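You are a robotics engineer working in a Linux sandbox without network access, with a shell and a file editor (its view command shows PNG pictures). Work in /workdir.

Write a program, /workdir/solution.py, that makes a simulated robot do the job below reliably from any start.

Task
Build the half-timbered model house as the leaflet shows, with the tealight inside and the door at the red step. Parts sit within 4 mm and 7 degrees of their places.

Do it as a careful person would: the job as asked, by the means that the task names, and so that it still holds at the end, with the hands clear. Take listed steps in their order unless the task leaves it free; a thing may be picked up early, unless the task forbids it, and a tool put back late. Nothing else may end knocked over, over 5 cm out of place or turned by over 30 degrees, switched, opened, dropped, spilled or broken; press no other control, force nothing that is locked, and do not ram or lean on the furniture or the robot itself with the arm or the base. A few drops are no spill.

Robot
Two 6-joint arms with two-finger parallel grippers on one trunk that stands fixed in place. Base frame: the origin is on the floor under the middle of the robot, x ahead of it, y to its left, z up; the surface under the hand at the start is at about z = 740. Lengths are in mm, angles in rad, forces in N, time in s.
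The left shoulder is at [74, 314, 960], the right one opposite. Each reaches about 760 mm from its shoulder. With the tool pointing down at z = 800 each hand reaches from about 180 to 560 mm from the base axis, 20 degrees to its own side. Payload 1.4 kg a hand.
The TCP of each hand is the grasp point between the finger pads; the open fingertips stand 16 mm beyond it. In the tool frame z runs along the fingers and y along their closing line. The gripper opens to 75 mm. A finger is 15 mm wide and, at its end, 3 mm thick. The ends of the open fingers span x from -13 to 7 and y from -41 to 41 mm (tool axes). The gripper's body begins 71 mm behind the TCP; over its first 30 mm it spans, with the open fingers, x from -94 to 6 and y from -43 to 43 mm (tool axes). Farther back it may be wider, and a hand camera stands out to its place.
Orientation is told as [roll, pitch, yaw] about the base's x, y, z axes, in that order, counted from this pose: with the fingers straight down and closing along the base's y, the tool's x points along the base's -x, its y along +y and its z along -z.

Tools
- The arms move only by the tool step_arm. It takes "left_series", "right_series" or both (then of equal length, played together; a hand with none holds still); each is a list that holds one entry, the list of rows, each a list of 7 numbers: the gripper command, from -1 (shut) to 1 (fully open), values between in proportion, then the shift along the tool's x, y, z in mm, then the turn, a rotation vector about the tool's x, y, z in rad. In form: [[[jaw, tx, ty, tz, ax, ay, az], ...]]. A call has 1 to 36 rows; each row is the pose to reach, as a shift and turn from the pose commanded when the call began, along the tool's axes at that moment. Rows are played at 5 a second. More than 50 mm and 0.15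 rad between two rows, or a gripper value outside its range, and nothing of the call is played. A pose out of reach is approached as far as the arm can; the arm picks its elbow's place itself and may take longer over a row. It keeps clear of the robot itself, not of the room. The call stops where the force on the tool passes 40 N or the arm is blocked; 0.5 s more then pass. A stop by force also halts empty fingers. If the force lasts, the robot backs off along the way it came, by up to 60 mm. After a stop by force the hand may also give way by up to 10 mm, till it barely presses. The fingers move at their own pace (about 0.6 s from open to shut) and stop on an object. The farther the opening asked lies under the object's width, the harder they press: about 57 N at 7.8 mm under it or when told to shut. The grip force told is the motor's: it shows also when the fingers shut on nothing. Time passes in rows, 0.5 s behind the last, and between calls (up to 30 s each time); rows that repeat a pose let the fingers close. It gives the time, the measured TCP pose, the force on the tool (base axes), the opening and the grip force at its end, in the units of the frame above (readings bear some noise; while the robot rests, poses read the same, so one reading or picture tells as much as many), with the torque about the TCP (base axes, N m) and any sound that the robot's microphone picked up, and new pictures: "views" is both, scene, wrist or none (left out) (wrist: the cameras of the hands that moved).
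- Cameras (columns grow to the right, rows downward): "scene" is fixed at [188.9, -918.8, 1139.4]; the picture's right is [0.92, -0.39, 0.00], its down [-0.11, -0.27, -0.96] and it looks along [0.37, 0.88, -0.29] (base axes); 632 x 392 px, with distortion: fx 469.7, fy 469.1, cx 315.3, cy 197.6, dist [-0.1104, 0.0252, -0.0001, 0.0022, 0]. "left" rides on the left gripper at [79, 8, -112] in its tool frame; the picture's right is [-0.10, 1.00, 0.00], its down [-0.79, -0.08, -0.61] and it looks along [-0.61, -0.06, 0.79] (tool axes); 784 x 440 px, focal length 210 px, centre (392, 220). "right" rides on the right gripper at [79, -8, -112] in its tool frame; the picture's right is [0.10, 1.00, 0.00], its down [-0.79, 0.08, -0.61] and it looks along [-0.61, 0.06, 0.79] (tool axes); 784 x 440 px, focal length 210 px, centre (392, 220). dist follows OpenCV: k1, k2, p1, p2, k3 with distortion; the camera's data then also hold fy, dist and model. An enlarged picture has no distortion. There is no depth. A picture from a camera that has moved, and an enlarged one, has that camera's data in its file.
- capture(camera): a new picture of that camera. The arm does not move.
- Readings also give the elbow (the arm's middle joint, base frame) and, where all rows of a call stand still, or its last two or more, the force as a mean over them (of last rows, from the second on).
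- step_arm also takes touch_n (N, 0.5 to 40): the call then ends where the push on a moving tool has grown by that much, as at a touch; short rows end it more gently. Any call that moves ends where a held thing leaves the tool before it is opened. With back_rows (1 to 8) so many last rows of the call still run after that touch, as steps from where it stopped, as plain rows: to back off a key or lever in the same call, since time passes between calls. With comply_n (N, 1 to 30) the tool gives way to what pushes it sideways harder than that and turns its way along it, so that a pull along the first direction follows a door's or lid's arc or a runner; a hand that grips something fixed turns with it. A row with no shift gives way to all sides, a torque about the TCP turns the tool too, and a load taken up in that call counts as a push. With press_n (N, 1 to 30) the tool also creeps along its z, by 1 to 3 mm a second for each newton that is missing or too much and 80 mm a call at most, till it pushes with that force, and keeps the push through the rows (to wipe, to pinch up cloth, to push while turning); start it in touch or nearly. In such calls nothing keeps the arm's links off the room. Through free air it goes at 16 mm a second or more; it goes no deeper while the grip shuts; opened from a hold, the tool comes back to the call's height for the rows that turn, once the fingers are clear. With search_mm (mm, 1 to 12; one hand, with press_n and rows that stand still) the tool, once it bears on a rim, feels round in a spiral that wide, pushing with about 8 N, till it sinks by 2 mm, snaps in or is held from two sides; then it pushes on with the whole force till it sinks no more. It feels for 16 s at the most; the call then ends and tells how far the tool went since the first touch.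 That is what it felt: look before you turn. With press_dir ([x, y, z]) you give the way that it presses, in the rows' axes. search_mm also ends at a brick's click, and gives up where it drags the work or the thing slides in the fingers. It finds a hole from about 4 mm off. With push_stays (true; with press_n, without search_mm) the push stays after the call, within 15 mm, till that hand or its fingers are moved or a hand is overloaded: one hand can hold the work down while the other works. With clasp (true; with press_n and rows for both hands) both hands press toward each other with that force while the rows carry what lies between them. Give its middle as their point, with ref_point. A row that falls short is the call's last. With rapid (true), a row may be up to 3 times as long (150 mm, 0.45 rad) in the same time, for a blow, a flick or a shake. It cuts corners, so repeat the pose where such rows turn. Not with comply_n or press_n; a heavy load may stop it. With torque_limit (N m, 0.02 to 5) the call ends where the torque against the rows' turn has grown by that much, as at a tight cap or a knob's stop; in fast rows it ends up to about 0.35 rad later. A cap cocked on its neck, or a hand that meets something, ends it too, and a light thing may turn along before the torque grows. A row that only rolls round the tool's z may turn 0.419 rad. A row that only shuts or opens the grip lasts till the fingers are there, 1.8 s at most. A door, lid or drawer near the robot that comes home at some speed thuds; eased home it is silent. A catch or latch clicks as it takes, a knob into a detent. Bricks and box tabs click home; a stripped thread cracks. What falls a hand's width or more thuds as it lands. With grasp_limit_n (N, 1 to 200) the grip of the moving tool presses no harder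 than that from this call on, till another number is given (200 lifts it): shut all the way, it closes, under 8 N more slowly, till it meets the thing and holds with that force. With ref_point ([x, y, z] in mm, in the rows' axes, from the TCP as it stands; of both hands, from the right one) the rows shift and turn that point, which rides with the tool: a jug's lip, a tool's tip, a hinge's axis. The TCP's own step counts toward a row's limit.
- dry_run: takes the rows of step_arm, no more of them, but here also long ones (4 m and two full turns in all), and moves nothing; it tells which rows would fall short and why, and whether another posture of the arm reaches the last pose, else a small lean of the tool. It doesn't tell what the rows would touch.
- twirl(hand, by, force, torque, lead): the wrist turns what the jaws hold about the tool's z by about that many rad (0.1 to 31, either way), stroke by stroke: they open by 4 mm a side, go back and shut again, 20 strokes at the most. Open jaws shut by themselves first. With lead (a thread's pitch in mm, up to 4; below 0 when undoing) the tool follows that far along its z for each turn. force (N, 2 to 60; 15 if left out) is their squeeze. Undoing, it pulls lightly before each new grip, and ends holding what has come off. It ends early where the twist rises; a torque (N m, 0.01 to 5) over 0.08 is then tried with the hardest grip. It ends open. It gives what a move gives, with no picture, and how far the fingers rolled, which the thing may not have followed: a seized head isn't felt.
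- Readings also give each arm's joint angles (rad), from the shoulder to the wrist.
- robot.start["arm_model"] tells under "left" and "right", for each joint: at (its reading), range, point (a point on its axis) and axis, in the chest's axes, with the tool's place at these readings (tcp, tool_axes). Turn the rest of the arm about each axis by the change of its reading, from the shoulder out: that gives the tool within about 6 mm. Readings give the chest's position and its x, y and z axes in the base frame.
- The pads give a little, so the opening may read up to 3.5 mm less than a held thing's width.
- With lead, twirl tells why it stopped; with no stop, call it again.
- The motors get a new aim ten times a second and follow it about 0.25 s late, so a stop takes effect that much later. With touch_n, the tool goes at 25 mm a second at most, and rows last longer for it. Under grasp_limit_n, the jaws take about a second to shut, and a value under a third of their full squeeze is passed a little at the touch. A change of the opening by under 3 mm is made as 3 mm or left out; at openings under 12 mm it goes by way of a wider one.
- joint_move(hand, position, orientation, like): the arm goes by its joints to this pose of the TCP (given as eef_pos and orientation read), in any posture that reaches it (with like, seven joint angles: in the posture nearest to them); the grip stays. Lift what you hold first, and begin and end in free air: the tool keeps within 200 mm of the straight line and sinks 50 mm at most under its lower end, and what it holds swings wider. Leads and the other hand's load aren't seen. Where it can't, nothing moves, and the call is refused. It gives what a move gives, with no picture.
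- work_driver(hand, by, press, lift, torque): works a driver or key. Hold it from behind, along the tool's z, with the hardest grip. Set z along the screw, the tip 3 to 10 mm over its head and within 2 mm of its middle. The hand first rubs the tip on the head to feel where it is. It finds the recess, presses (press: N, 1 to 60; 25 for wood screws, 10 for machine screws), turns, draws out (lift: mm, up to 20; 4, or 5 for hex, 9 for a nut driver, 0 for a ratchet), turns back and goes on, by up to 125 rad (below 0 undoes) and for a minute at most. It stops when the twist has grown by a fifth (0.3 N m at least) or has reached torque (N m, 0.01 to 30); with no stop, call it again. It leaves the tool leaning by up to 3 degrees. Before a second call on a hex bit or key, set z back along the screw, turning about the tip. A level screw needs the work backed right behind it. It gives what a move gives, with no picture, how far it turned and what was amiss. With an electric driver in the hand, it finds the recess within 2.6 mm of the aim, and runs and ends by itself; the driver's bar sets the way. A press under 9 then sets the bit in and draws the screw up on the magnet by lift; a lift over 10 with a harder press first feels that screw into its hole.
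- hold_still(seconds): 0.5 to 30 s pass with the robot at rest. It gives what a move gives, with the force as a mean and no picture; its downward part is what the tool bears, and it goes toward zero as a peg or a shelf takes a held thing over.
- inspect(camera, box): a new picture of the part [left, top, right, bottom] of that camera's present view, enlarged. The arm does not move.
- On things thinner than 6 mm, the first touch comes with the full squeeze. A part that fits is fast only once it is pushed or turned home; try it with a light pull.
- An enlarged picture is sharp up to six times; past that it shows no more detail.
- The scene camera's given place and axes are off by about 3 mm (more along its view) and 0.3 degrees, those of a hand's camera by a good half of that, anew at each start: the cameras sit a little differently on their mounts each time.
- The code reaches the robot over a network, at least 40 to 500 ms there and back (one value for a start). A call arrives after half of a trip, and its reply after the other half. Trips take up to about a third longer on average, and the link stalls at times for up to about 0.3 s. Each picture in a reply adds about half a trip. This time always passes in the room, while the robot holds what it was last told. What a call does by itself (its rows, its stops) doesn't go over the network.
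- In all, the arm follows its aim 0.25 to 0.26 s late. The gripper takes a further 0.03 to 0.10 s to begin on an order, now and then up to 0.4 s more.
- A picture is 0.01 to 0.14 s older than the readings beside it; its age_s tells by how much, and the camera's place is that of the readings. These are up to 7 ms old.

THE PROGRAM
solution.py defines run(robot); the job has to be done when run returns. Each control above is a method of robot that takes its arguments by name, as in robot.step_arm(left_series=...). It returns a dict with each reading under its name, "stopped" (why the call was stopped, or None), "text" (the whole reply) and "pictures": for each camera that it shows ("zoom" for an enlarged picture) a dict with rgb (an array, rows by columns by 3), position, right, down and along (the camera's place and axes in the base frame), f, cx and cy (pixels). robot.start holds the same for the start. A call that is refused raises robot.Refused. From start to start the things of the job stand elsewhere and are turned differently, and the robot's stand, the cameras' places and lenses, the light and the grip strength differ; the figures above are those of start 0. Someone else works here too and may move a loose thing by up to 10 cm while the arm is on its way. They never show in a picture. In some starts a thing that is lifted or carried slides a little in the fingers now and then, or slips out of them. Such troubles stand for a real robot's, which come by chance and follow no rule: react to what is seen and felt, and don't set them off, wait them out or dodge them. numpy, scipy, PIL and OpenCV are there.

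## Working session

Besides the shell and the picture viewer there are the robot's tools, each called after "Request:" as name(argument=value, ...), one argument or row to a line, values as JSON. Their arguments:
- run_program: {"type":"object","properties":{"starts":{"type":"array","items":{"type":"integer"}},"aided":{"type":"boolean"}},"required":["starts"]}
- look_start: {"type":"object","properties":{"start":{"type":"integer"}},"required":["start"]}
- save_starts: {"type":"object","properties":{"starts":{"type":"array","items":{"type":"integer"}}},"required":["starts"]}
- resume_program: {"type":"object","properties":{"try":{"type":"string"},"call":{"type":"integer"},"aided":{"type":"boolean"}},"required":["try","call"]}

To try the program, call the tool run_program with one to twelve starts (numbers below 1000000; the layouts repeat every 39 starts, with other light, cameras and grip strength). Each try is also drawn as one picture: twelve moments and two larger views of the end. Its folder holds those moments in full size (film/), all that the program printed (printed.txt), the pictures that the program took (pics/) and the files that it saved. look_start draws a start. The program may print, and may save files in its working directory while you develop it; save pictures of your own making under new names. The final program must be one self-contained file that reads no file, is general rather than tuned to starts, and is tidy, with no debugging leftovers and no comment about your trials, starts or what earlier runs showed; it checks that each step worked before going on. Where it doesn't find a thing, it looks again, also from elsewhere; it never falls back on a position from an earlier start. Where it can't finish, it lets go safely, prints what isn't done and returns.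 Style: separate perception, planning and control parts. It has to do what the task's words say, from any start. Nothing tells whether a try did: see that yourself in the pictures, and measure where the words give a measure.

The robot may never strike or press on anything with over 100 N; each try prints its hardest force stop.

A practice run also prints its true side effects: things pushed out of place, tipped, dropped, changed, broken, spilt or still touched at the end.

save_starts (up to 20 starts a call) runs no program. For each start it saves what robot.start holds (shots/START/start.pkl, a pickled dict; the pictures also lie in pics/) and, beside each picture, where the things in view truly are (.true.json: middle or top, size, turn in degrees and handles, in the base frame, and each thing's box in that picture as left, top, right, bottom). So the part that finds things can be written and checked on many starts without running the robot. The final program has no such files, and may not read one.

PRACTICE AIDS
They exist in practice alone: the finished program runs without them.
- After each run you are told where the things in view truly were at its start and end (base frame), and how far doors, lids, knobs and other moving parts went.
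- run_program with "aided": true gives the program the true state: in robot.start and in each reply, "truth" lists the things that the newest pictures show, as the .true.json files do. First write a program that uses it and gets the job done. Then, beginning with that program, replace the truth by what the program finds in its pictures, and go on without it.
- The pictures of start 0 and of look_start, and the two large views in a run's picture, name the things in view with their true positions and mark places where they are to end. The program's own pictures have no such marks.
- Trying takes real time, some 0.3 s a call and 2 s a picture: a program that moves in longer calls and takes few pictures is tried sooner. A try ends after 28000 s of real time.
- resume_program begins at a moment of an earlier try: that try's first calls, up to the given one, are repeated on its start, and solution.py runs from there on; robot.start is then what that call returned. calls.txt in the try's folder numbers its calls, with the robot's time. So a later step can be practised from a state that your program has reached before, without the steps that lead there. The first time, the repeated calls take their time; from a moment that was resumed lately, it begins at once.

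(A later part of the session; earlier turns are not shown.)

```bash
cd /workdir && cat src/40_world.py src/45_sight.py src/47_ground.py
```

```text
# ======================================================================
# Perception: one Kalman filter over the arms' errors and the poses of all things
# ======================================================================

OFFSET_ERROR = np.array([1.5, 3.5, 4.0, 3.0, 2.0, 1.5]) * DEG  # of each joint's reading
FLEX_ERROR = np.array([0.0, 2.0, 2.0, 2.0, 2.0, 0.0]) * DEG  # under the hand's weight
PLAY_ERROR = np.array([0.2, 0.12, 0.12, 0.12, 0.25, 0.25]) * DEG
FIT_FLOOR = spread([0.12] * 3, [0.12 * DEG] * 3)  # what no picture tells better
ON_TABLE = spread(150, 150, 0.3, 0.1 * DEG, 0.1 * DEG, 1.0)


def lying_doubt(place):
    """The doubt about a thing that lies somewhere on the table, in its own axes."""
    turn = adjoint(pose(rotation=place[:3, :3].T))
    return turn @ ON_TABLE @ turn.T


class Node:
    """A frame with an uncertain pose on its support: the room (None), a hand or a thing."""

    def __init__(self, support, place, slot):
        self.support, self.place, self.slot = support, place, slot

    @property
    def pose(self):
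        return self.place if self.support is None else self.support.pose @ self.place

    def jacobian(self, size):
        """How the filter's states move the frame, as twists in the base frame."""
        out = np.zeros((6, size)) if self.support is None else self.support.jacobian(size)
        out[:, self.slot] += adjoint(self.pose)
        return out

    def correct(self, change):
        self.place = self.place @ twist_pose(change[self.slot])


class Thing(Node):
    def __init__(self, kind, support, place, slot):
        super().__init__(support, place, slot)
        self.kind, self.built = kind, False


class Hand:
    """An arm's readings, and its offsets, flex and play, which lead from them to the truth."""

    def __init__(self, name, slot):
        self.name, self.side, self.slot = name, 1 if name == "right" else -1, slot
        self.errors = np.zeros(18)
        self.support = self.camera = self.tint = None
        self.read_joints, self.opening = np.zeros(6), FULL_OPENING

    def loads(self, q):
        """The lever that the hand's weight has on each joint, in 300 mm."""
        points, axes, tool = chain(q, self.side)
        arms = apply(tool, (-44, 0, -110))[..., None, :] - points
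        return (arms[..., 0] * axes[..., 1] - arms[..., 1] * axes[..., 0]) / 300

    def effects(self, q):
        """The joint errors that each state causes in this posture."""
        return np.hstack([np.eye(6), np.diag(self.loads(q)), np.eye(6)])

    def error_at(self, q):
        return self.errors[:6] + self.loads(q) * self.errors[6:12] + self.errors[12:]

    def reading_for(self, q):
        """What the joints read when they truly stand at these angles."""
        return q - self.error_at(q - self.error_at(q))

    def update(self):
        self.joints = self.read_joints + self.error_at(self.read_joints)
        self.pose = forward(self.joints, self.side)

    def jacobian(self, size):
        points, axes, _ = chain(self.joints, self.side)
        out = np.zeros((6, size))
        out[:, self.slot] = np.vstack([np.cross(points, axes).T, axes.T]) @ self.effects(self.read_joints)
        return out

    def correct(self, change):
        self.errors = self.errors + change[self.slot]
        self.update()


class World:
    def __init__(self):
        self.covariance = np.zeros((0, 0))
        self.nodes, self.things, self.hands = [], [], []

    def new_slot(self, covariance):
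        size = len(self.covariance)
        self.covariance = np.pad(self.covariance, (0, len(covariance)))
        self.covariance[size:, size:] = covariance
        return slice(size, size + len(covariance))

    def add_hand(self, name):
        hand = Hand(name, None)
        covariance = spread(OFFSET_ERROR, FLEX_ERROR, PLAY_ERROR)
        # The tool is turned by degrees, but displaced by some millimetres only.
        for q in (np.array([0.3, 0.4, 1.4, 1.3, 1.57, 0.0]), np.array([0.0, 0.9, 1.1, 0.7, 1.57, 0.0])):
            shift = tool_jacobian(q, hand.side)[:3] @ hand.effects(q)
            spreading = covariance @ shift.T
            covariance -= spreading @ np.linalg.solve(shift @ spreading + 7.0 ** 2 * np.eye(3), spreading.T)
        hand.slot = self.new_slot(covariance)
        self.nodes.append(hand)
        self.hands.append(hand)
        return hand

    def add_camera(self, support, place, covariance):
        self.nodes.append(Node(support, place, self.new_slot(covariance)))
        return self.nodes[-1]

    def add_thing(self, kind, support, place, covariance):
        self.things.append(Thing(kind, support, place, self.new_slot(covariance)))
        self.nodes.append(self.things[-1])
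        return self.things[-1]

    def take_readings(self, hand, joints, opening):
        """After a move, the play in the joints is in part a new one."""
        travel = np.abs(joints - hand.read_joints)
        if travel.max() > 1e-4:
            kept = np.exp(-travel / 0.5 - 0.15 * np.minimum(travel / 0.004, 1))
            play = np.arange(hand.slot.stop - 6, hand.slot.stop)
            self.covariance[play] *= kept[:, None]
            self.covariance[:, play] *= kept
            self.covariance[play, play] += (1 - kept ** 2) * PLAY_ERROR ** 2
            hand.errors[-6:] *= kept
        hand.read_joints, hand.opening = joints, opening
        hand.update()

    def relative_jacobian(self, node, other):
        """How the states move a frame against another, as twists in the frame itself."""
        size = len(self.covariance)
        return adjoint(inverse(node.pose)) @ (node.jacobian(size) - (0 if other is None else other.jacobian(size)))

    def doubt(self, node, other):
        jacobian = self.relative_jacobian(node, other)
        return jacobian @ self.covariance @ jacobian.T

    def loosen(self, node, covariance):
        self.covariance[node.slot, node.slot] += covariance

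    def reset(self, node, support, place, covariance):
        """Forgets what was known of a pose."""
        node.support, node.place = support, place
        self.covariance[node.slot] = self.covariance[:, node.slot] = 0
        self.loosen(node, covariance)

    def hand_over(self, node, support):
        """Lets a thing ride on another support from now on, where it is."""
        change = np.eye(len(self.covariance))
        change[node.slot] = self.relative_jacobian(node, support)
        node.place = node.pose if support is None else inverse(support.pose) @ node.pose
        node.support = support
        self.covariance = change @ self.covariance @ change.T

    def absorb(self, node, other, place, information, pull=None):
        """Takes in a measurement of a frame's pose in another frame."""
        pull = np.zeros(6) if pull is None else pull
        applied = np.zeros(len(self.covariance))
        for _ in range(4):
            jacobian = self.relative_jacobian(node, other)
            believed = node.pose if other is None else inverse(other.pose) @ node.pose
            miss = pose_twist(inverse(believed) @ place) + jacobian @ applied
            spreading = self.covariance @ jacobian.T
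            gain = spreading @ np.linalg.inv(np.eye(6) + information @ jacobian @ spreading)
            change = gain @ (information @ miss + pull) - applied
            for each in self.nodes:
                each.correct(change)
            applied += change
            if np.abs(jacobian @ change * [1, 1, 1, 100, 100, 100]).max() < 1.5:
                break
        self.covariance -= gain @ information @ spreading.T
        self.covariance = (self.covariance + self.covariance.T) / 2

    def absorb_fit(self, thing, camera, fit):
        """Takes in a fit, no surer than the floor allows about the middle of what was seen."""
        lever = adjoint(pose(fit.edges.rows[:, :3].mean(0)))
        soften = np.linalg.inv(np.eye(6) + fit.information @ lever @ FIT_FLOOR @ lever.T)
        self.absorb(thing, camera, fit.place, soften @ fit.information, soften @ fit.pull)

    def riders(self, support):
        return [thing for thing in self.things if thing.support is support]

    def group(self, thing):
        """A thing together with all that stands on it."""
        return Group([(thing.kind.shape, np.eye(4))] + [(rider.kind.shape, rider.place) for rider in self.riders(thing)])
# ======================================================================
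# Perception: keeping the world up to date from the hands' cameras
# ======================================================================

WORK_AREA = np.array([[110.0, -700.0], [860.0, 750.0]])
GOOD_FIT = 0.42
GOOD_MATCH = 0.3


def in_work_area(positions):
    return ((positions > WORK_AREA[0]) & (positions < WORK_AREA[1])).all(-1)


class View:
    """A picture from a hand's camera, with the readings that belong to it."""

    def __init__(self, picture, hand):
        self.picture, self.hand = picture, hand
        self.readings = hand.read_joints, hand.opening
        if hand.tint is None:
            hand.tint = table_tint(self.picture)

    def colours(self):
        return ColourView(self.picture, self.hand.tint)


class Sight:
    def __init__(self, world):
        self.world = world

    @contextlib.contextmanager
    def through(self, view):
        """Puts the hand where it was for this view, and gives its camera."""
        now = view.hand.read_joints, view.hand.opening
        self.world.take_readings(view.hand, *view.readings)
        yield view.hand.camera
        self.world.take_readings(view.hand, *now)

    def bodies(self, camera, without=()):
        """The hands and the known things, posed in a camera's frame."""
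        back = inverse(camera.pose)
        out = [(thing.kind.shape, back @ thing.pose) for thing in self.world.things if thing not in without]
        for hand in self.world.hands:
            out += [(shape, back @ hand.pose @ place) for shape, place in hand_bodies(hand.opening, FINGER_SHADES)
                    if shape is not CAMERA_MOUNT or camera is not hand.camera]
        return out

    def fit(self, view, thing, covariance=None):
        """Fits a thing, with all that stands on it, to a view."""
        camera = view.hand.camera
        if covariance is None:
            covariance = 1.5 * self.world.doubt(thing, camera) + spread([0.4] * 3, [0.3 * DEG] * 3)
        others = self.bodies(camera, [thing] + self.world.riders(thing)) + [(TABLE_TOP, inverse(camera.pose))]
        return fit_edges(view.picture, self.world.group(thing), inverse(camera.pose) @ thing.pose, covariance, others)

    def refine(self, view, thing, least=GOOD_FIT):
        """Measures a thing where it is believed to be, and tells whether it is there."""
        with self.through(view) as camera:
            fit = self.fit(view, thing)
            if fit.quality < least:
                return False
            self.world.absorb_fit(thing, camera, fit)
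        return True

    def follow(self, view, thing, leeway):
        """Measures a thing that may have shifted. Tells whether it is there; None if too little of it shows."""
        with self.through(view) as camera:
            fit = self.fit(view, thing)
            if fit.count < 30:
                return None
            wide = self.fit(view, thing, self.world.doubt(thing, camera) + leeway + spread([0.4] * 3, [0.3 * DEG] * 3))
            if wide.count >= 30 and wide.quality > max(fit.quality + 0.05, GOOD_FIT):
                self.world.loosen(thing, leeway)
                fit = wide
            if fit.quality < GOOD_FIT:
                return False
            self.world.absorb_fit(thing, camera, fit)
        return True

    def candidates(self, view, thing, templates, allowed):
        with self.through(view) as camera:
            known = self.bodies(camera, [thing] + self.world.riders(thing))
            view.colours.aim(camera.pose, silhouette(view.picture, known, 2))
            return [(score, place, view) for template in templates
                    for score, place in view.colours.search(template, allowed)]

    def try_candidate(self, view, thing, place):
        """Fits a thing near a pose that its colours suggest; also gives the match of its colours there."""
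        with self.through(view) as camera:
            self.world.reset(thing, None, place, lying_doubt(place))
            covariance = self.world.doubt(thing, camera)
            middle = thing.kind.shape.middle
            ray = unit(middle - apply(inverse(place), camera.pose[:3, 3]))
            across = (np.eye(3) - np.outer(ray, ray)) @ np.c_[np.eye(3), -skew(middle)]
            told = np.vstack([across / 4.0, np.r_[0, 0, 0, place[2, :3]] * thing.kind.shape.radius / 5.0])
            return self.fit(view, thing, np.linalg.inv(np.linalg.inv(covariance) + told.T @ told))

    def find(self, views, thing, allowed=in_work_area, rests=None):
        """Searches the views for a thing on the table, and tells whether it was found."""
        rests = rests or [pose((0, 0, TABLE_Z + thing.kind.stand))]
        before = thing.support, thing.place
        templates = [Template(self.world.group(thing), rest, 2 * np.pi / (len(thing.kind.turns) if rest[2, 2] > 0.99 else 1))
                     for rest in rests]
        found = [each for view in views for each in self.candidates(view, thing, templates, allowed)]
        found.sort(key=lambda each: -each[0])
        best = (0.0,)
        for score, place, view in found[:6]:
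            if score < GOOD_MATCH or score + 0.7 < best[0]:
                break
            for turn in (0, np.pi)[:1 + (thing.kind in LOPSIDED)]:
                turned = pose(place[:3, 3], rot_z(turn) @ place[:3, :3])
                fit = self.try_candidate(view, thing, turned)
                if fit.quality > GOOD_FIT and score + fit.quality > best[0]:
                    best = score + fit.quality, turned, view, fit
        if len(best) == 1:
            self.world.reset(thing, *before, ON_TABLE)
            return False
        _, place, view, fit = best
        with self.through(view) as camera:
            self.world.reset(thing, None, place, lying_doubt(place))
            self.world.absorb_fit(thing, camera, fit)
        for other in views:
            if other is not view:
                self.refine(other, thing, 0.55)
        return True


class Camera:
    """Takes enlarged pictures with a hand's camera."""

    def __init__(self, robot, world, hand):
        self.robot, self.world, self.hand = robot, world, hand
        self.full = Picture(robot.start["pictures"][hand.name])
        self.mount = inverse(forward(hand.read_joints, hand.side)) @ self.full.told
        hand.camera = world.add_camera(hand, self.mount, spread([2] * 3, [0.2 * DEG] * 3))

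    def view(self, box):
        picture = Picture(self.robot.inspect(camera=self.hand.name, box=[int(edge) for edge in box])["pictures"]["zoom"])
        self.world.take_readings(self.hand, joints_for(picture.told @ inverse(self.mount), self.hand.side), self.hand.opening)
        return View(picture, self.hand)

    def wide_view(self):
        width, height = self.full.size
        return self.view(np.array([0.194, 0, 0.806, 0.614]) * (width, height, width, height))

    def view_of(self, points, margin=12.0):
        """A view that just holds some points, with a margin in mm."""
        local = apply(inverse(self.hand.camera.pose), points)
        local[:, 2] = np.maximum(local[:, 2], 30)
        pixels, rims = self.full.project(local), self.full.f * margin / local[:, 2:]
        low, high = np.maximum((pixels - rims).min(0), 0), np.minimum((pixels + rims).max(0), self.full.size)
        half = self.full.size / 2 * np.clip(((high - low) / self.full.size).max(), 1 / 6, 1)
        middle = np.clip((low + high) / 2, half, self.full.size - half)
        return self.view(np.r_[middle - half, middle + half])
# ======================================================================
# Perception: where the table is, and what stands on it apart from the kit
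# ======================================================================

CELL = 5.0
MAP_LOW = np.array([-300.0, -1000.0])
MAP_SIZE = np.array([280, 400])
MAP_POINTS = MAP_LOW + CELL * (np.stack(np.indices(MAP_SIZE), -1) + 0.5)
FAR_SIDE = 680.0  # beyond this, what isn't seen to be clear counts as taken


def cells_of(points):
    return np.clip(((points[..., :2] - MAP_LOW) / CELL).astype(int), 0, MAP_SIZE - 1)


def look_up(field, points):
    cells = cells_of(points)
    return field[cells[..., 0], cells[..., 1]]


def disc(radius):
    return cv2.getStructuringElement(cv2.MORPH_ELLIPSE, (2 * round(radius / CELL) + 1,) * 2)


def distance_within(mask):
    """How far each cell of a mask lies from the nearest one outside it."""
    return CELL * cv2.distanceTransform(np.uint8(mask), cv2.DIST_L2, 5)


class Ground:
    """The table's outline, and the heights that foreign things on it may have."""

    def __init__(self, sight, views):
        self.outlooks = [self.outlook(sight, view) for view in views]
        clear = self.seen_through(MAP_POINTS, TABLE_Z)
        _, patches, stats, _ = cv2.connectedComponentsWithStats(cv2.erode(np.uint8(clear), disc(15)))
        table = np.argwhere(np.isin(patches, 1 + np.flatnonzero(stats[1:, 4] > 0.2 * stats[1:, 4].max())))
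        outline = cv2.fillConvexPoly(np.zeros(MAP_SIZE, np.uint8), cv2.convexHull(np.int32(table[:, ::-1])), 1)
        self.inland = distance_within(outline)

        foreign = ~clear & ((outline > 0) | (MAP_POINTS[..., 0] > FAR_SIDE))
        foreign = cv2.morphologyEx(np.uint8(foreign), cv2.MORPH_OPEN, disc(10)) > 0
        heights = np.minimum(30 + 2.5 * distance_within(foreign), 350)[foreign]
        for level in np.arange(15, 350, 15):
            heights[self.seen_through(MAP_POINTS[foreign], TABLE_Z + level) & (heights > level)] = level
        self.heights = np.full(MAP_SIZE, TABLE_Z, np.float32)
        self.heights[foreign] += heights

    @staticmethod
    def outlook(sight, view):
        """The pixels that show bare table or a known thing."""
        with sight.through(view) as camera:
            hands = sight.bodies(camera, sight.world.things)
            known = silhouette(view.picture, sight.bodies(camera), 6)
            either = cv2.morphologyEx(np.uint8(view.colours.bare | known), cv2.MORPH_OPEN, np.ones((7, 7), np.uint8))
            return view.picture, inverse(camera.pose), (either > 0) & ~silhouette(view.picture, hands, 8)

    def seen_through(self, positions, height):
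        free = np.zeros(positions.shape[:-1], bool)
        for picture, back, open_pixels in self.outlooks:
            pixels = picture.project(apply(back, np.insert(positions, 2, height, -1)))
            inside = picture.shows(pixels, 0)
            columns, rows = np.rint(pixels[inside]).astype(int).T
            free[inside] |= open_pixels[rows, columns]
        return free
```

```bash
cd /workdir && cat src/50_room.py src/55_plan.py
```

```text
# ======================================================================
# Planning: keeping clear of things
# ======================================================================

TRAVEL_GAP = 15.0
LINK_GAP = 55.0
NEAR = 10.0  # clearances beyond this are all as good
STAND = Shape([block(-100, 166, -435, 435, 795, 850, HAND)])
PILLAR = Shape([prism(circle(65, sides=8), -110, 130, HAND)])
LINK_BALL = Shape([prism(circle(45, sides=8), -45, 45, HAND)])
JOINT_WEIGHTS = np.array([450.0, 450.0, 350.0, 250.0, 200.0, 150.0])  # mm of travel for one rad


def raise_to_top(heights, shape, place):
    """Raises a height map to the top of a shape."""
    for solid in shape.solids:
        corners = apply(place, solid.corners)
        (i0, j0), (i1, j1) = cells_of(corners.min(0) - CELL), cells_of(corners.max(0) + CELL) + 1
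        normals = solid.planes[:, :3] @ place[:3, :3].T
        offsets = solid.planes[:, 3] + normals @ place[:3, 3] + 0.55 * CELL * np.hypot(*normals[:, :2].T)
        rise = np.where(np.abs(normals[:, 2]) < 1e-6, 1e-6, normals[:, 2])
        levels = (offsets - MAP_POINTS[i0:i1, j0:j1] @ normals[:, :2].T) / rise
        top = levels[..., rise > 0].min(-1, initial=corners[:, 2].max())
        bottom = levels[..., rise < 0].max(-1, initial=corners[:, 2].min())
        heights[i0:i1, j0:j1] = np.maximum(heights[i0:i1, j0:j1], np.where(top >= bottom, top, 0))


def probe_depth(probing, probed, places):
    """How near the edges of one shape, at these poses in another's frame, come to that other."""
    points = apply(places, probing.probes).reshape(-1, 3)
    points = points[((points > probed.low - NEAR) & (points < probed.high + NEAR)).all(1)]
    return probed.depths(points).min() if len(points) else NEAR


def clearance(movers, tools, bodies):
    """How near shapes that ride on the tool come to the bodies, over these poses of the tool."""
    least = NEAR
    for shape, inner in movers:
        places = tools @ inner
        corners = apply(places, shape.corners)
        low, high = corners.min((0, 1)) - NEAR, corners.max((0, 1)) + NEAR
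        for body in bodies:
            if (body.low < high).all() and (body.high > low).all():
                within = body.back @ places
                least = min(least, probe_depth(shape, body.shape, within), probe_depth(body.shape, shape, inverse(within)))
                if least < 0:
                    return least
    return least


def cover_of(movers):
    return np.vstack([apply(inner, shape.cover) for shape, inner in movers])


class Body:
    """A shape that stands still."""

    def __init__(self, shape, place):
        self.shape, self.place, self.back = shape, place, inverse(place)
        corners = apply(place, shape.corners)
        self.low, self.high = corners.min(0), corners.max(0)


class Room:
    """What one arm has to keep clear of: exactly near things, and by height maps on the way."""

    def __init__(self, hand, floor, bodies, heights=None):
        self.hand, self.floor, self.bodies = hand, floor, bodies
        self.heights = floor.copy() if heights is None else heights
        for body in bodies if heights is None else ():
            raise_to_top(self.heights, body.shape, body.place)

    def including(self, body):
        heights = self.heights.copy()
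        raise_to_top(heights, body.shape, body.place)
        return Room(self.hand, self.floor, self.bodies + [body], heights)

    def hand_ceiling(self):
        heights = self.heights.copy()
        raise_to_top(heights, PILLAR, pose(arm_base(self.hand.side)))
        return cv2.dilate(heights, disc(TRAVEL_GAP)) + TRAVEL_GAP

    def link_ceiling(self):
        return cv2.dilate(self.heights, disc(LINK_GAP)) + LINK_GAP

    def link_headroom(self, points):
        balls = link_balls(points)
        return (balls[..., 2] - look_up(self.link_ceiling, balls)).min(-1)

    def headroom(self, q, cover):
        """How far the arm, and these points on its tool, stay above what travel has to clear."""
        points, _, tools = chain(q, self.hand.side)
        moved = apply(tools, cover)
        return np.minimum((moved[..., 2] - look_up(self.hand_ceiling, moved)).min(-1), self.link_headroom(points))

    def floor_clearance(self, movers, tools):
        moved = apply(tools, cover_of(movers))
        corners = apply(tools, np.vstack([apply(inner, shape.corners) for shape, inner in movers]))
        return min((moved[..., 2] - look_up(self.floor, moved)).min(), corners[..., 2].min() - TABLE_Z)

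    def way_to_free_air(self, tool, guided, direction, cover, least):
        """Offsets that lead the tool by a guided shift, and then along a direction, into free air."""
        first = np.linspace(0, 1, 2 + int(np.linalg.norm(guided) / 15))[:, None] * guided
        offsets = np.vstack([first, guided + np.arange(6, 220, 6)[:, None] * direction])
        q = joints_for(shifted(tool, offsets), self.hand.side)
        within = np.cumprod(joint_room(self.hand.reading_for(q)) > 0).sum()
        earliest = len(first) - 1 + int(np.ceil(least / 6))
        if within <= earliest:
            return None
        free = np.flatnonzero(self.headroom(q[earliest:within], cover) >= 0)
        if not len(free) or self.link_headroom(chain(q[0], self.hand.side)[0]) < -8:
            return None
        return offsets[:earliest + free[0] + 1], len(first) - 1

    def route(self, start, goal, cover):
        """Corners of a path in joint angles, and how deep it dips below the travel clearance."""
        allowance = np.minimum(self.headroom(np.array([start, goal]), cover), 0)

        def dip(a, b):
            q = np.linspace(a, b, int(np.linalg.norm((b - a) * JOINT_WEIGHTS) / 12) + 2)
            from_ends = np.linalg.norm((q[:, None] - [start, goal]) * JOINT_WEIGHTS, axis=2)
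            return max(0.0, (np.where(from_ends < 50, allowance, 0).min(1) - self.headroom(q, cover)).max() - 1)

        if dip(start, goal) == 0:
            return [start, goal], 0.0
        rng = np.random.default_rng(0)
        shares = np.clip(rng.uniform(-0.4, 1.4, (260, 1)), 0, 1)
        jitter = rng.normal(size=(260, 6)) * [0.15, 0.2, 0.3, 0.3, 0.15, 0.2] + [0, -0.35, 0.1, 0.05, 0, 0]
        nodes = np.clip(start + shares * (goal - start) + jitter * rng.uniform(0.2, 1.5, (260, 1)),
                        JOINT_LOW + 0.1, JOINT_HIGH - 0.1)
        nodes = np.vstack([start, goal, nodes[self.headroom(nodes, cover) > 10][:70]])
        lengths = np.linalg.norm((nodes[:, None] - nodes) * JOINT_WEIGHTS, axis=2) + 40
        dips = {}
        while True:
            previous = dijkstra(lengths, indices=1, return_predecessors=True)[1]
            path = [0]
            while path[-1] != 1:
                path.append(previous[path[-1]])
            edges = [tuple(sorted(edge)) for edge in zip(path, path[1:])]
            fresh = [edge for edge in edges if edge not in dips]
            for i, j in fresh:
                dips[i, j] = dip(nodes[i], nodes[j])
                lengths[i, j] = lengths[j, i] = lengths[i, j] + 400 * dips[i, j]
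            if not fresh or len(dips) > 500:
                return list(nodes[path]), max(dips[edge] for edge in edges)
# ======================================================================
# Planning: which hand takes a part how, and the ways to and from it
# ======================================================================

LEANS = np.arange(-70, 71, 10) * DEG
SLACK_TURNS = np.array([-45, -30, -15, 15, 30, 45]) * DEG  # the closing fingers turn a loose part
SLACK_TILTS = np.array([-9, -6, -3, 3, 6, 9]) * DEG  # a racked part gives way in its slot
REGRASP_COST = 2.5
ENTRY_GAP = 3.0
HAND_CORNERS = np.vstack([PALM.corners, CAMERA_MOUNT.corners])


class Goal:
    """A pose for a part on a support (None: the table), which guides it over the given depth."""

    def __init__(self, support, place, depth, final=False):
        self.support, self.place, self.depth, self.final = support, place, depth, final

    @property
    def pose(self):
        return self.place if self.support is None else self.support.pose @ self.place

    def variants(self, kind):
        return [Goal(self.support, self.place @ turn, self.depth, self.final) for turn in kind.turns]


class Grips:
    """Ways to hold a kind of part: the tool's poses in the part's frame, with widths and costs."""

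    def __init__(self, kind):
        rows = [(point, angle - np.pi / 2 + flip, lean, width, cost + 0.7 * (lean / (45 * DEG)) ** 2)
                for point, angle, width, cost in kind.holds for flip in (0, np.pi) for lean in LEANS]
        self.pads, rolls, leans, self.widths, self.costs = (np.array(column, float) for column in zip(*rows))
        turns = rot_z(rolls) @ rot_y(leans) @ FINGERS_DOWN
        self.tools = pose(self.pads - PAD * turns[:, :, 2], turns)


grips_for = functools.cache(Grips)


def guided_depth(thing):
    """How far a thing has to be drawn out of where it is."""
    if thing.support is None:
        return 0.0
    return thing.kind.depth if thing.support.kind is PLINTH else RACK_DEPTH


def posture_costs(hand, tools):
    """The cost of reaching each tool pose; infinite where the arm can't."""
    q = joints_for(tools, hand.side)
    costs = np.full(q.shape[:-1], np.inf)
    near = joint_room(q) > -0.12
    q = q[near]
    room = joint_room(q - hand.error_at(q))
    costs[near] = np.where(room > 0, 1.5 * np.maximum(1 - room / 0.4, 0) ** 2 + 0.4 * (q[:, 4] - np.pi / 2) ** 2, np.inf)
    return costs


def station_costs(room, tools, ways, depth):
    """Rough costs of working at these tool poses, with a part that is guided along the ways."""
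    costs = posture_costs(room.hand, shifted(tools, ways * (depth + (45 if depth > 50 else 18))))
    near = np.isfinite(costs)
    corners = apply(tools[near], HAND_CORNERS)
    clear = (corners[..., 2] - look_up(room.heights, corners)).min(-1) > 0
    costs[near] = np.where(clear, (costs[near] + posture_costs(room.hand, tools[near])) / 2, np.inf)
    return costs


def tightness(distance, least):
    return np.inf if distance < least else 1.5 * max(0.0, 1 - distance / NEAR) ** 2


class Leg:
    """Corners of a way from a station into free air, as shifts of the tool, and the hand's opening on it."""

    def __init__(self, cost=np.inf, corners=(), opening=FULL_OPENING):
        self.cost, self.corners, self.opening = cost, corners, opening


def empty_leg(room, part, tool, openings):
    """The best way for the open hand to a part that stands in the room, or away from it."""
    across = tool[:3, 1]
    upward = unit(UP - across * across[2])
    directions = [-tool[:3, 2]] + ([upward] if upward @ tool[:3, 2] > -0.97 else [])
    best, crowded = Leg(), room.including(part)
    for (opening, cost), direction in itertools.product(openings, directions):
        movers = hand_bodies(opening)
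        way = cost < best.cost and crowded.way_to_free_air(tool, np.zeros(3), direction, cover_of(movers), 30)
        if not way:
            continue
        tools = shifted(tool, way[0][1::2])
        cost += np.linalg.norm(way[0][-1]) / 400
        cost += tightness(min(room.floor_clearance(movers[2:], tools), clearance(movers[2:], tools, crowded.bodies)), 3.5)
        if cost < best.cost and min(room.floor_clearance(movers[:2], tools), clearance(movers[:2], tools, [part])) > 0.4:
            cost += tightness(clearance(movers[:2], tools, room.bodies), 2.0)
            if cost < best.cost:
                best = Leg(cost, [way[0][-1]], opening)
    return best


def laden_leg(room, kind, grip, width, tool, depth):
    """The best way for a hand with a part in it between free air and the part's seat."""
    held = [(kind.hull, inverse(grip))]
    movers = hand_bodies(width)
    out = (tool @ inverse(grip))[:3, 2] if depth else UP
    home = unit((arm_base(room.hand.side) - tool[:3, 3]) * [1, 1, 0])
    guided = out * (depth + ENTRY_GAP)
    for cost, direction in ((0.0, out), (0.2, unit(UP + 0.5 * home)), (0.4, unit(UP + 1.5 * home))):
        way = room.way_to_free_air(tool, guided, direction, cover_of(movers + held), 10)
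        if not way:
            continue
        offsets, entry = way
        tools = shifted(tool, offsets)
        if clearance(held, tools[entry::2], room.bodies) < 1.2:
            continue
        cost += tightness(min(room.floor_clearance(movers[2:], tools[:1]), clearance(movers[2:], tools[::2], room.bodies)), 3.5)
        cost += tightness(clearance(movers[:2], tools[::2], room.bodies), 2.0)
        if np.isfinite(cost):
            return Leg(cost, [guided, offsets[-1]], width)
    return Leg()


class Taking:
    """A hand takes a part: the grip that it ends with, and the tool's pose on the part as it lies."""

    def __init__(self, room, kind, place, depth, grip, station, width, cost):
        self.hand, self.grip, self.station, self.width = room.hand, grip, station, width
        tool = place @ station
        slack = gap(grip, station)[1]
        gaps = (FULL_OPENING,) if slack > 12 * DEG else (24, 14)
        self.approach = empty_leg(room, Body(kind.hull, place), tool,
                                  [(min(width + extra, FULL_OPENING), 0.6 * k) for k, extra in enumerate(gaps)])
        self.lift = laden_leg(room, kind, grip, width, tool, depth) if np.isfinite(self.approach.cost) else Leg()
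        self.cost = cost + self.approach.cost + self.lift.cost


class Setting:
    """A hand sets a part down at a goal."""

    def __init__(self, room, kind, goal, grip, width, cost=0.0):
        self.hand, self.goal = room.hand, goal
        tool = goal.pose @ grip
        self.entry = laden_leg(room, kind, grip, width, tool, goal.depth)
        openings = [(min(width + extra, FULL_OPENING), 0.4 * k) for k, extra in enumerate((18, 11))]
        self.retreat = empty_leg(room, Body(kind.hull, goal.pose), tool, openings) if np.isfinite(self.entry.cost) else Leg()
        self.cost = cost + self.entry.cost + self.retreat.cost


class Takings:
    """All ways for one hand to take a part that lies at a given pose, checked only when asked for."""

    def __init__(self, room, kind, place, depth, slack=True):
        self.room, self.kind, self.place, self.depth = room, kind, place, depth
        self.grips = grips = grips_for(kind)
        tweaks = [(np.eye(3), 0.0)]
        if slack and depth == 0 and len(kind.turns) < 4:
            tweaks += [(rot_exp(place[2, :3] * angle), 1.5 + abs(angle) / (15 * DEG)) for angle in SLACK_TURNS]
        elif slack and depth == RACK_DEPTH:
            along = np.cross(grips.tools[:, :3, 1], UP)
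            tweaks += [(Rotation.from_rotvec(along * angle).as_matrix(), 0.3 + (angle / (4.5 * DEG)) ** 2) for angle in SLACK_TILTS]
        self.stations = np.array([turned_about(grips.tools, grips.pads, turn) for turn, _ in tweaks])
        self.rough = station_costs(room, place @ self.stations, place[:3, 2] if depth else UP, depth)
        self.rough += grips.costs + np.array([cost for _, cost in tweaks])[:, None]
        self.costs = self.rough.min(0)
        self.checked = {}

    def check(self, number):
        """The best real taking with this grip; its cost replaces the rough one."""
        if number not in self.checked:
            grips = self.grips
            tries = [Taking(self.room, self.kind, self.place, self.depth, grips.tools[number], self.stations[k, number],
                            grips.widths[number], self.rough[k, number])
                     for k in np.argsort(self.rough[:, number])[:2] if np.isfinite(self.rough[k, number])]
            self.checked[number] = min(tries, key=lambda each: each.cost)
            self.costs[number] = self.checked[number].cost
        return self.checked[number]


class Settings:
    """All ways for one hand to set a part down at a goal, checked only when asked for."""

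    def __init__(self, room, kind, goal, wanted=slice(None)):
        self.room, self.kind, self.goals, self.grips = room, kind, goal.variants(kind), grips_for(kind)
        tools = np.array([each.pose for each in self.goals])[:, None] @ self.grips.tools[wanted]
        self.costs = np.full((len(self.goals), len(self.grips.tools)), np.inf)
        self.costs[:, wanted] = station_costs(room, tools, goal.pose[:3, 2], goal.depth)
        self.checked = {}

    def check(self, turn, number):
        if (turn, number) not in self.checked:
            self.checked[turn, number] = Setting(self.room, self.kind, self.goals[turn], self.grips.tools[number],
                                                 self.grips.widths[number], self.costs[turn, number])
            self.costs[turn, number] = self.checked[turn, number].cost
        return self.checked[turn, number]


class Transfer:
    def __init__(self, taking=None, setting=None):
        self.taking, self.setting = taking, setting
        self.cost = np.inf if taking is None else taking.cost + setting.cost


def rough_cost(pairs):
    return min((takings.costs + settings.costs).min() for takings, settings in pairs)


def best_transfer(pairs, most=60, limit=np.inf):
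    """The cheapest transfer among pairs of takings and settings of the same hand."""
    best = Transfer()
    for _ in range(most):
        totals = [takings.costs + settings.costs for takings, settings in pairs]
        pick = int(np.argmin([total.min() for total in totals]))
        if totals[pick].min() >= min(best.cost - 0.5, limit):
            break
        (takings, settings), (turn, number) = pairs[pick], np.unravel_index(totals[pick].argmin(), totals[pick].shape)
        if np.isfinite(takings.check(number).cost):
            best = min(best, Transfer(takings.check(number), settings.check(turn, number)), key=lambda each: each.cost)
    return best


class Planner:
    def __init__(self, world, ground):
        self.world, self.ground = world, ground
        self.waiting = {}  # for each hand, the joint angles at which it waits while the other works

    def room(self, hand, without=(), other_joints=None):
        """The room for one hand, without some things; things in a hand don't count."""
        other, = (each for each in self.world.hands if each is not hand)
        points, _, tool = chain(self.waiting[other] if other_joints is None else other_joints, other.side)
        bodies = [Body(thing.kind.hull, thing.pose) for thing in self.world.things
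                  if thing not in without and thing.support not in self.world.hands and thing.pose[2, 3] > 0]
        bodies += [Body(STAND, np.eye(4)), Body(PILLAR, pose(arm_base(other.side)))]
        bodies += [Body(shape, tool @ inner) for shape, inner in hand_bodies(FULL_OPENING)]
        bodies += [Body(LINK_BALL, pose(centre)) for centre in link_balls(points)]
        return Room(hand, self.ground.heights, bodies)

    def takings(self, thing):
        return [Takings(self.room(hand, [thing]), thing.kind, thing.pose, guided_depth(thing)) for hand in self.world.hands]

    @staticmethod
    def pairs(all_takings, goal):
        return [(takings, Settings(takings.room, takings.kind, goal, np.isfinite(takings.costs))) for takings in all_takings]

    def next_transfer(self, things, goals):
        """Which of the like things to move next, toward which of the goals, and how."""
        takings = [self.takings(thing) for thing in things]
        pairs = [[self.pairs(each, goal) for goal in goals] for each in takings]
        rough = np.minimum([[rough_cost(each) for each in row] for row in pairs], 20)
        matched = sorted(zip(*linear_sum_assignment(rough ** 2)), key=lambda match: rough[match])
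        best = (np.inf, None, None, None)
        for i, j in matched:
            transfer = best_transfer(pairs[i][j], limit=best[0])
            if transfer.cost < best[0]:
                best = transfer.cost, things[i], goals[j], transfer
            if best[0] < 2 * REGRASP_COST:
                return best[1:]
        for i, j in matched:
            cost, transfer = self.regrasp(things[i], takings[i], goals[j], best[0])
            if cost < best[0]:
                return things[i], goals[j], transfer
        return best[1:]

    def rests_for(self, thing, room):
        """Goals at which a part can be left standing for a new grip."""
        kind = thing.kind
        racks = [(rack, place) for rack in self.world.things for racked, place in RACKED.get(rack.kind, ())
                 if np.allclose(racked.hull.high[:2], kind.hull.high[:2]) and kind.depth == racked.depth]
        if racks:
            turns = np.arange(2) * np.pi / 2 if kind.stand else [0]
            goals = [Goal(rack, place @ pose(rotation=rot_z(turn)), RACK_DEPTH) for rack, place in racks for turn in turns
                     if all(gap(rider.place, place)[0] > 15 for rider in self.world.riders(rack) if rider is not thing)]
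            return goals + [Goal(each.support, each.place @ pose(rotation=rot_z(np.pi)), each.depth)
                            for each in goals if len(kind.turns) == 1]
        rng = np.random.default_rng(0)
        places = pose(np.c_[rng.uniform((200, -520), (560, 520), (1500, 2)), np.full(1500, TABLE_Z + kind.stand)],
                      rot_z(rng.uniform(-np.pi, np.pi, 1500)))
        points = apply(places, kind.hull.cover)
        free = np.minimum(distance_within(room.heights <= TABLE_Z), self.ground.inland + 10)
        return [Goal(None, place, 0.0) for place in places[look_up(free, points).min(1) > 22][:120]]

    def regrasp(self, thing, takings, goal, limit=np.inf):
        """The cost of reaching a goal by way of a rest, and the transfer to that rest."""
        kind = thing.kind
        for each in takings:
            for number in np.argsort(each.costs)[:25]:
                if np.isfinite(each.costs[number]) and sum(np.isfinite(t.cost) for t in each.checked.values()) < 8:
                    each.check(number)
            each.costs[[number not in each.checked for number in range(len(each.costs))]] = np.inf
        finals = [Settings(each.room, kind, goal) for each in takings]
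        options = []
        for rest in self.rests_for(thing, takings[0].room):
            first = self.pairs(takings, rest)
            if rough_cost(first) < limit:
                second = [(Takings(each.room, kind, rest.pose, rest.depth, False), each) for each in finals]
                options.append((rough_cost(first) + rough_cost(second) + REGRASP_COST, first, second))
        best = limit, Transfer()
        for rough, first, second in sorted(options, key=lambda option: option[0])[:12]:
            if rough > best[0] - 1.5:
                break
            there = best_transfer(first, 12)
            cost = there.cost + REGRASP_COST + (best_transfer(second, 20).cost if there.cost < best[0] else 0)
            if cost < best[0]:
                best = cost, there
        return best

    def setting_for(self, hand, thing, goals):
        """The best way to set down a held thing as it now sits in the fingers."""
        room, grip = self.room(hand), inverse(thing.place)
        costs = [station_costs(room, (goal.pose @ grip)[None], goal.pose[:3, 2], goal.depth)[0] for goal in goals]
        tries = [Setting(room, thing.kind, goals[k], grip, hand.opening, costs[k])
                 for k in np.argsort(costs)[:8] if np.isfinite(costs[k])]
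        return min((each for each in tries if np.isfinite(each.cost)), key=lambda each: each.cost, default=None)
```

```bash
cd /workdir && cat src/57_site.py src/60_control.py
```

```text
# ======================================================================
# Planning: where the house is built, and where the cameras look from
# ======================================================================

RING_WIDTH = 46.2


def ring_grips():
    """Poses of the tool on the plinth, with the fingertips just over the board beside the ring."""
    rolls, leans = (grid.ravel() for grid in np.meshgrid(np.arange(18) * 20 * DEG, np.arange(-4, 5) * 10 * DEG))
    turns = rot_z(rolls) @ rot_y(leans) @ FINGERS_DOWN
    lowest = np.c_[7 * np.sign(-turns[:, 2, 0].round(6)), 0 * leans, 16 + 0 * leans]
    return pose((0, 0, BOARD_Z + 1) - (turns @ lowest[..., None])[..., 0], turns), 1.5 * (leans / (40 * DEG)) ** 2


def site_costs(planner, sites, steps):
    """How hard the steps would be with the plinth at each site."""
    total = np.zeros(len(sites))
    for step in steps:
        for kind in dict.fromkeys(kind for kind, _ in step if len(kind.turns) < 4):
            things = [thing for thing in planner.world.things if thing.kind is kind and not thing.built]
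            if not things:
                continue
            grips = grips_for(kind)
            places = np.array([[place @ turn for turn in kind.turns] for each, place in step if each is kind])
            seats = sites[:, None, None] @ places
            seats = shifted(seats, seats[..., :3, 2] * (kind.depth + (45 if kind.depth > 50 else 18)))
            costs = np.full((len(sites), len(places), len(things)), 25.0)
            for hand, takings in zip(planner.world.hands, zip(*(planner.takings(thing) for thing in things))):
                wanted = np.unique(np.r_[[np.argsort(each.costs)[:14] for each in takings]].ravel().tolist()
                                   + np.argsort(grips.costs)[:14].tolist())
                setting = posture_costs(hand, seats[:, :, :, None] @ grips.tools[wanted]).min(2)
                for k, each in enumerate(takings):
                    taking = np.minimum(each.costs[wanted], grips.costs[wanted] + 2 * REGRASP_COST)
                    costs[:, :, k] = np.minimum(costs[:, :, k], (setting + taking).min(-1))
            total += [matrix[linear_sum_assignment(matrix)].sum() for matrix in costs]
    return total


class Slide:
    """A hand draws the plinth over the table by its ring."""

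    def __init__(self, hand, station, approach, path):
        self.hand, self.station, self.approach, self.path = hand, station, approach, path


def plan_slide(planner, plinth, steps):
    """A slide to where the arms reach all places of the house well; None where staying is as good."""
    rooms = [planner.room(hand, [plinth]) for hand in planner.world.hands]
    heights = np.minimum(rooms[0].heights, rooms[1].heights)
    free = np.minimum(distance_within(heights <= TABLE_Z), planner.ground.inland + 25)
    rim = PLINTH.hull.probes[PLINTH.hull.probes[:, 2] < 1]
    rng = np.random.default_rng(0)
    sites = pose(np.c_[rng.uniform((250, -140), (440, 200), (2500, 2)), np.full(2500, plinth.pose[2, 3])],
                 rot_z(yaw_of(plinth.pose) + rng.uniform(-100, 100, 2500) * DEG))
    gaps = look_up(free, apply(sites, rim)).min(1)
    sites, gaps = (np.concatenate([[first], rest[gaps > 20][:260]]) for first, rest in ((plinth.pose, sites), (40, gaps)))
    costs = site_costs(planner, sites, steps) + np.maximum(45 - gaps, 0) / 12
    costs[1:] += [1 + 0.004 * distance + 0.6 * angle for distance, angle in (gap(plinth.pose, site) for site in sites[1:])]

    at_start = look_up(free, apply(plinth.pose, rim)).min()
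    shares = np.linspace(0, 1, 13)
    stations, grip_costs = ring_grips()
    for number in np.argsort(costs)[:60]:
        if number == 0:
            return None
        shift, turn = sites[number][:3, 3] - plinth.pose[:3, 3], wrap(yaw_of(sites[number]) - yaw_of(plinth.pose))
        for lag in (0, 0.3, 0.6):
            path = pose(plinth.pose[:3, 3] + np.minimum(shares / (1 - lag / 2), 1)[:, None] * shift,
                        rot_z(yaw_of(plinth.pose) + turn * np.maximum(shares - lag, 0) / (1 - lag)))
            if (look_up(free, apply(path, rim)).min(1) < np.minimum(at_start - 1 + 30 * shares, 15)).any():
                continue
            tools = path[:, None] @ stations
            totals = np.array([posture_costs(room.hand, tools).max(0) + grip_costs
                               + np.where(np.ptp(joints_for(tools, room.hand.side)[..., 5], axis=0) < 3, 0, np.inf)
                               for room in rooms])
            for side, grip in zip(*np.unravel_index(np.argsort(totals, axis=None)[:4], totals.shape)):
                if totals[side, grip] < 3 and clearance(hand_bodies(FULL_OPENING), tools[:, grip], rooms[side].bodies) > 6:
                    approach = empty_leg(rooms[side], Body(PLINTH.hull, plinth.pose), tools[0, grip], [(RING_WIDTH + 24, 0)])
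                    if np.isfinite(approach.cost):
                        return Slide(rooms[side].hand, stations[grip], approach, path)
    return None


def viewpoint(room, cover, target, distance, elevation, penalty=None, seed=0):
    """Joint angles from which the hand's camera has a free view of a point."""
    hand, rng, count = room.hand, np.random.default_rng(seed), 5000
    distances = distance * rng.uniform(0.8, 1.3, count)
    elevations = np.clip(elevation + rng.normal(0, 0.2, count), 0.25, 1.5)
    aside = rng.uniform((-0.6, 0.1), (0.6, 0.55), (count, 2))  # of the point in the picture, away from the fingers
    toward = rot_z(rng.uniform(-np.pi, np.pi, count)) @ rot_y(np.pi / 2 + elevations)
    turns = toward @ rot_z(np.pi / 2 + rng.normal(0, 0.7, count)) @ rot_y(aside[:, 0]) @ rot_x(-aside[:, 1])
    q = joints_for(pose(target - toward[:, :, 2] * distances[:, None], turns) @ inverse(hand.camera.place), hand.side)
    costs = 3 * np.log(distances / distance) ** 2 + 3 * (elevations - elevation) ** 2 + 0.3 * (q[:, 4] - np.pi / 2) ** 2
    near = joint_room(q) > 0.2
    q, costs = q[near], costs[near]
    costs += np.linalg.norm((q - hand.joints) * JOINT_WEIGHTS, axis=1) / 1500 + (0 if penalty is None else penalty(q))
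    best = np.argsort(costs)[:150]
    best = best[room.headroom(q[best], cover) > 25] if len(best) else best
    return q[best[0]] if len(best) else None


def waiting_joints(room, house):
    """A posture out of the other arm's way, with the house in view."""
    side = room.hand.side

    def in_the_way(q):
        points, _, tools = chain(q, side)
        spots = np.concatenate([points[:, 2:5], apply(tools, HAND_CORNERS), tools[:, None, :3, 3]], 1)
        return np.maximum(300 + side * spots[..., 1].T, 0).max(0) / 30 + np.maximum(tools[:, 0, 3] - 380, 0) / 100

    return viewpoint(room, cover_of(hand_bodies(FULL_OPENING)), apply(house, (0, 0, 80)), 450, 30 * DEG, in_the_way)
# ======================================================================
# Control: moving the soft arms along planned ways
# ======================================================================

ROW_SHIFT, ROW_TURN, MOST_ROWS = 44.0, 0.13, 36
STIFFNESS = np.array([80.0, 80.0, 80.0, 40.0, 10.0, 10.0]) * 1000  # N mm for one rad
FRICTION = np.array([4.5, 15.0, 9.0, 5.0, 9.0, 8.0]) / 1000  # how far a joint lags its command
SHAKE = np.array([6.0, 16.0, -13.0, 8.0, 10.0, 8.0]) / 1000  # just frees every joint
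DYING_SHAKE = np.array([2.2, -2.0, 1.8, -1.6, 1.4, -1.2, 1.0, 0.0])[:, None] * SHAKE


class Trouble(Exception):
    """A step didn't go as planned."""


def read_pose(reply, name):
    return pose(reply[name + "_eef_pos"], Rotation.from_euler("xyz", reply[name + "_orientation"]).as_matrix() @ FINGERS_DOWN)


def paced(path, side, pace):
    """Picks rows from a dense path of joint angles, easing in and out; at pace 1 they are the longest allowed."""
    tools = forward(path, side)
    shifts = np.linalg.norm(np.diff(tools[:, :3, 3], axis=0), axis=1)
    turns = np.linalg.norm(np.diff(tools[:, :3, :3], axis=0), axis=(1, 2)) * ROOT_HALF
    effort = np.r_[0, np.cumsum(np.maximum(shifts / ROW_SHIFT, turns / ROW_TURN) + 1e-9)]
    for count in itertools.count(1):
        steps = np.minimum(pace, 0.35 * np.minimum(np.arange(1, count + 1), np.arange(count, 0, -1)))
        if steps.sum() >= effort[-1]:
            marks = np.cumsum(steps) / steps.sum() * effort[-1]
            return np.stack([np.interp(marks, effort, column) for column in path.T], 1)


def against_friction(start, rows):
    """Leads each joint by its lag, in the direction in which it is about to move."""
    before, after = np.vstack([start, start, rows])[:len(rows)], np.vstack([rows, rows[-1], rows[-1]])[2:]
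    return rows + FRICTION * np.clip((after - before) / (0.3 * FRICTION), -1, 1)


class Arm:
    """Commands one arm. Rows are joint angles as the motors read them; poses are true ones."""

    def __init__(self, robot, world, hand):
        self.robot, self.world, self.hand = robot, world, hand
        self.command, self.command_known = read_pose(robot.start, hand.name), False
        self.jaw, self.sag = FULL_OPENING, np.zeros(6)
        self.take_in(robot.start)

    def take_in(self, reply):
        joints = joints_for(read_pose(reply, self.hand.name), self.hand.side)
        self.world.take_readings(self.hand, joints, reply[self.hand.name + "_width"])

    def take_command(self):
        """Makes the present pose the commanded one, from which all rows count."""
        self.command = forward(self.hand.read_joints, self.hand.side)
        angles = Rotation.from_matrix(self.command[:3, :3] @ FINGERS_DOWN).as_euler("xyz")
        with contextlib.suppress(self.robot.Refused):
            self.take_in(self.robot.joint_move(hand=self.hand.name, position=self.command[:3, 3].tolist(),
                                               orientation=angles.tolist()))
            self.command_known = True

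    def play(self, rows, jaws=None, **options):
        tools = list(forward(np.asarray(rows) + self.sag, self.hand.side))
        jaws = [self.jaw] * len(tools) if jaws is None else list(jaws)
        while tools:
            series, last = [], self.command
            while tools and len(series) < MOST_ROWS and gap(self.command, last)[1] < 2.4:
                share = 1 / max(1.0, *np.divide(gap(last, tools[0]), (49.0, 0.147)))
                self.jaw = jaws[0] if share < 1 else jaws.pop(0)
                last = blend(last, tools[0], share) if share < 1 else tools.pop(0)
                series.append([float(2 * self.jaw / FULL_OPENING - 1), *pose_twist(inverse(self.command) @ last).tolist()])
            reply = self.robot.step_arm(**{self.hand.name + "_series": [series]}, **options)
            self.command = last
            self.take_in(reply)
            if reply["stopped"] or "out of reach" in reply["text"]:
                self.command, self.command_known = read_pose(reply, self.hand.name), False
                raise Trouble(f"the {self.hand.name} arm stopped: {reply['stopped'] or 'out of reach'}")

    def rows_for(self, tools):
        rows = self.hand.reading_for(joints_for(tools, self.hand.side))
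        if joint_room(rows).min() < -0.05:
            raise Trouble(f"the {self.hand.name} arm can't reach that far")
        return rows

    def travel(self, corners, opening=None):
        """Follows a path of true joint angles through free air."""
        if not self.command_known:
            self.take_command()
        path = np.vstack([np.linspace(a, b, 40) for a, b in zip(corners, corners[1:])])
        rows = paced(self.hand.reading_for(path), self.hand.side, 1.0)
        rows = np.vstack([against_friction(self.hand.read_joints, rows), rows[-1]])
        half = len(rows) // 2
        self.play(rows, [self.jaw] * half + [self.jaw if opening is None else opening] * (len(rows) - half))

    def straight_rows(self, tools, pace):
        rows, at = [], self.hand.pose
        for tool in tools:
            path = self.rows_for(np.array([blend(at, tool, share) for share in np.linspace(0, 1, 12)]))
            rows.append(against_friction(path[0], paced(path, self.hand.side, pace)))
            at = tool
        return np.vstack(rows), path[-1]

    def glide(self, *tools, pace=0.35):
        """Moves the tool along straight lines."""
        rows, end = self.straight_rows(tools, pace)
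        self.play(np.vstack([rows, rows[-1], end]))

    def settle(self, tool, point=(0, 0, 0), within=1.0, pace=0.35, tries=3):
        """Brings a point on the tool to rest at its place, shaking the joints free of their friction."""
        rows, end = self.straight_rows([tool], pace)
        for attempt in range(tries):
            lead_in = rows if attempt == 0 and gap(self.hand.pose, tool)[0] > 6 else np.zeros((0, 6))
            self.play(np.vstack([lead_in, end + DYING_SHAKE]))
            self.sag = np.clip(self.sag + 0.5 * (end - self.hand.read_joints), -0.03, 0.03)
            if np.linalg.norm(apply(self.hand.pose, point) - apply(tool, point)) < within:
                break

    def yielding(self, force, point=(0, 0, 0)):
        """The lead of the joints' commands that makes a point on the tool push with a force."""
        arm = self.hand.pose[:3, :3] @ point
        return tool_jacobian(self.hand.joints, self.hand.side).T @ np.r_[force, np.cross(arm, force)] / STIFFNESS

    def press(self, tools, force, point, shake=1.3):
        """Goes through poses, one for each row, with shaking joints and a growing push."""
        count = len(tools)
        rows = self.rows_for(np.array(tools)) + np.linspace(0, 2, count).clip(0, 1)[:, None] * self.yielding(force, point)
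        self.play(np.vstack([rows + shake * SHAKE * (-1.0) ** np.arange(count)[:, None], rows[-1]]))

    def relax(self):
        self.play([self.hand.read_joints])

    def set_jaw(self, opening, **options):
        """Opens or shuts the fingers while the arm stays as it is."""
        row = joints_for(self.command, self.hand.side) - self.sag
        self.play([row] * 2, [opening] * 2, **options)
```

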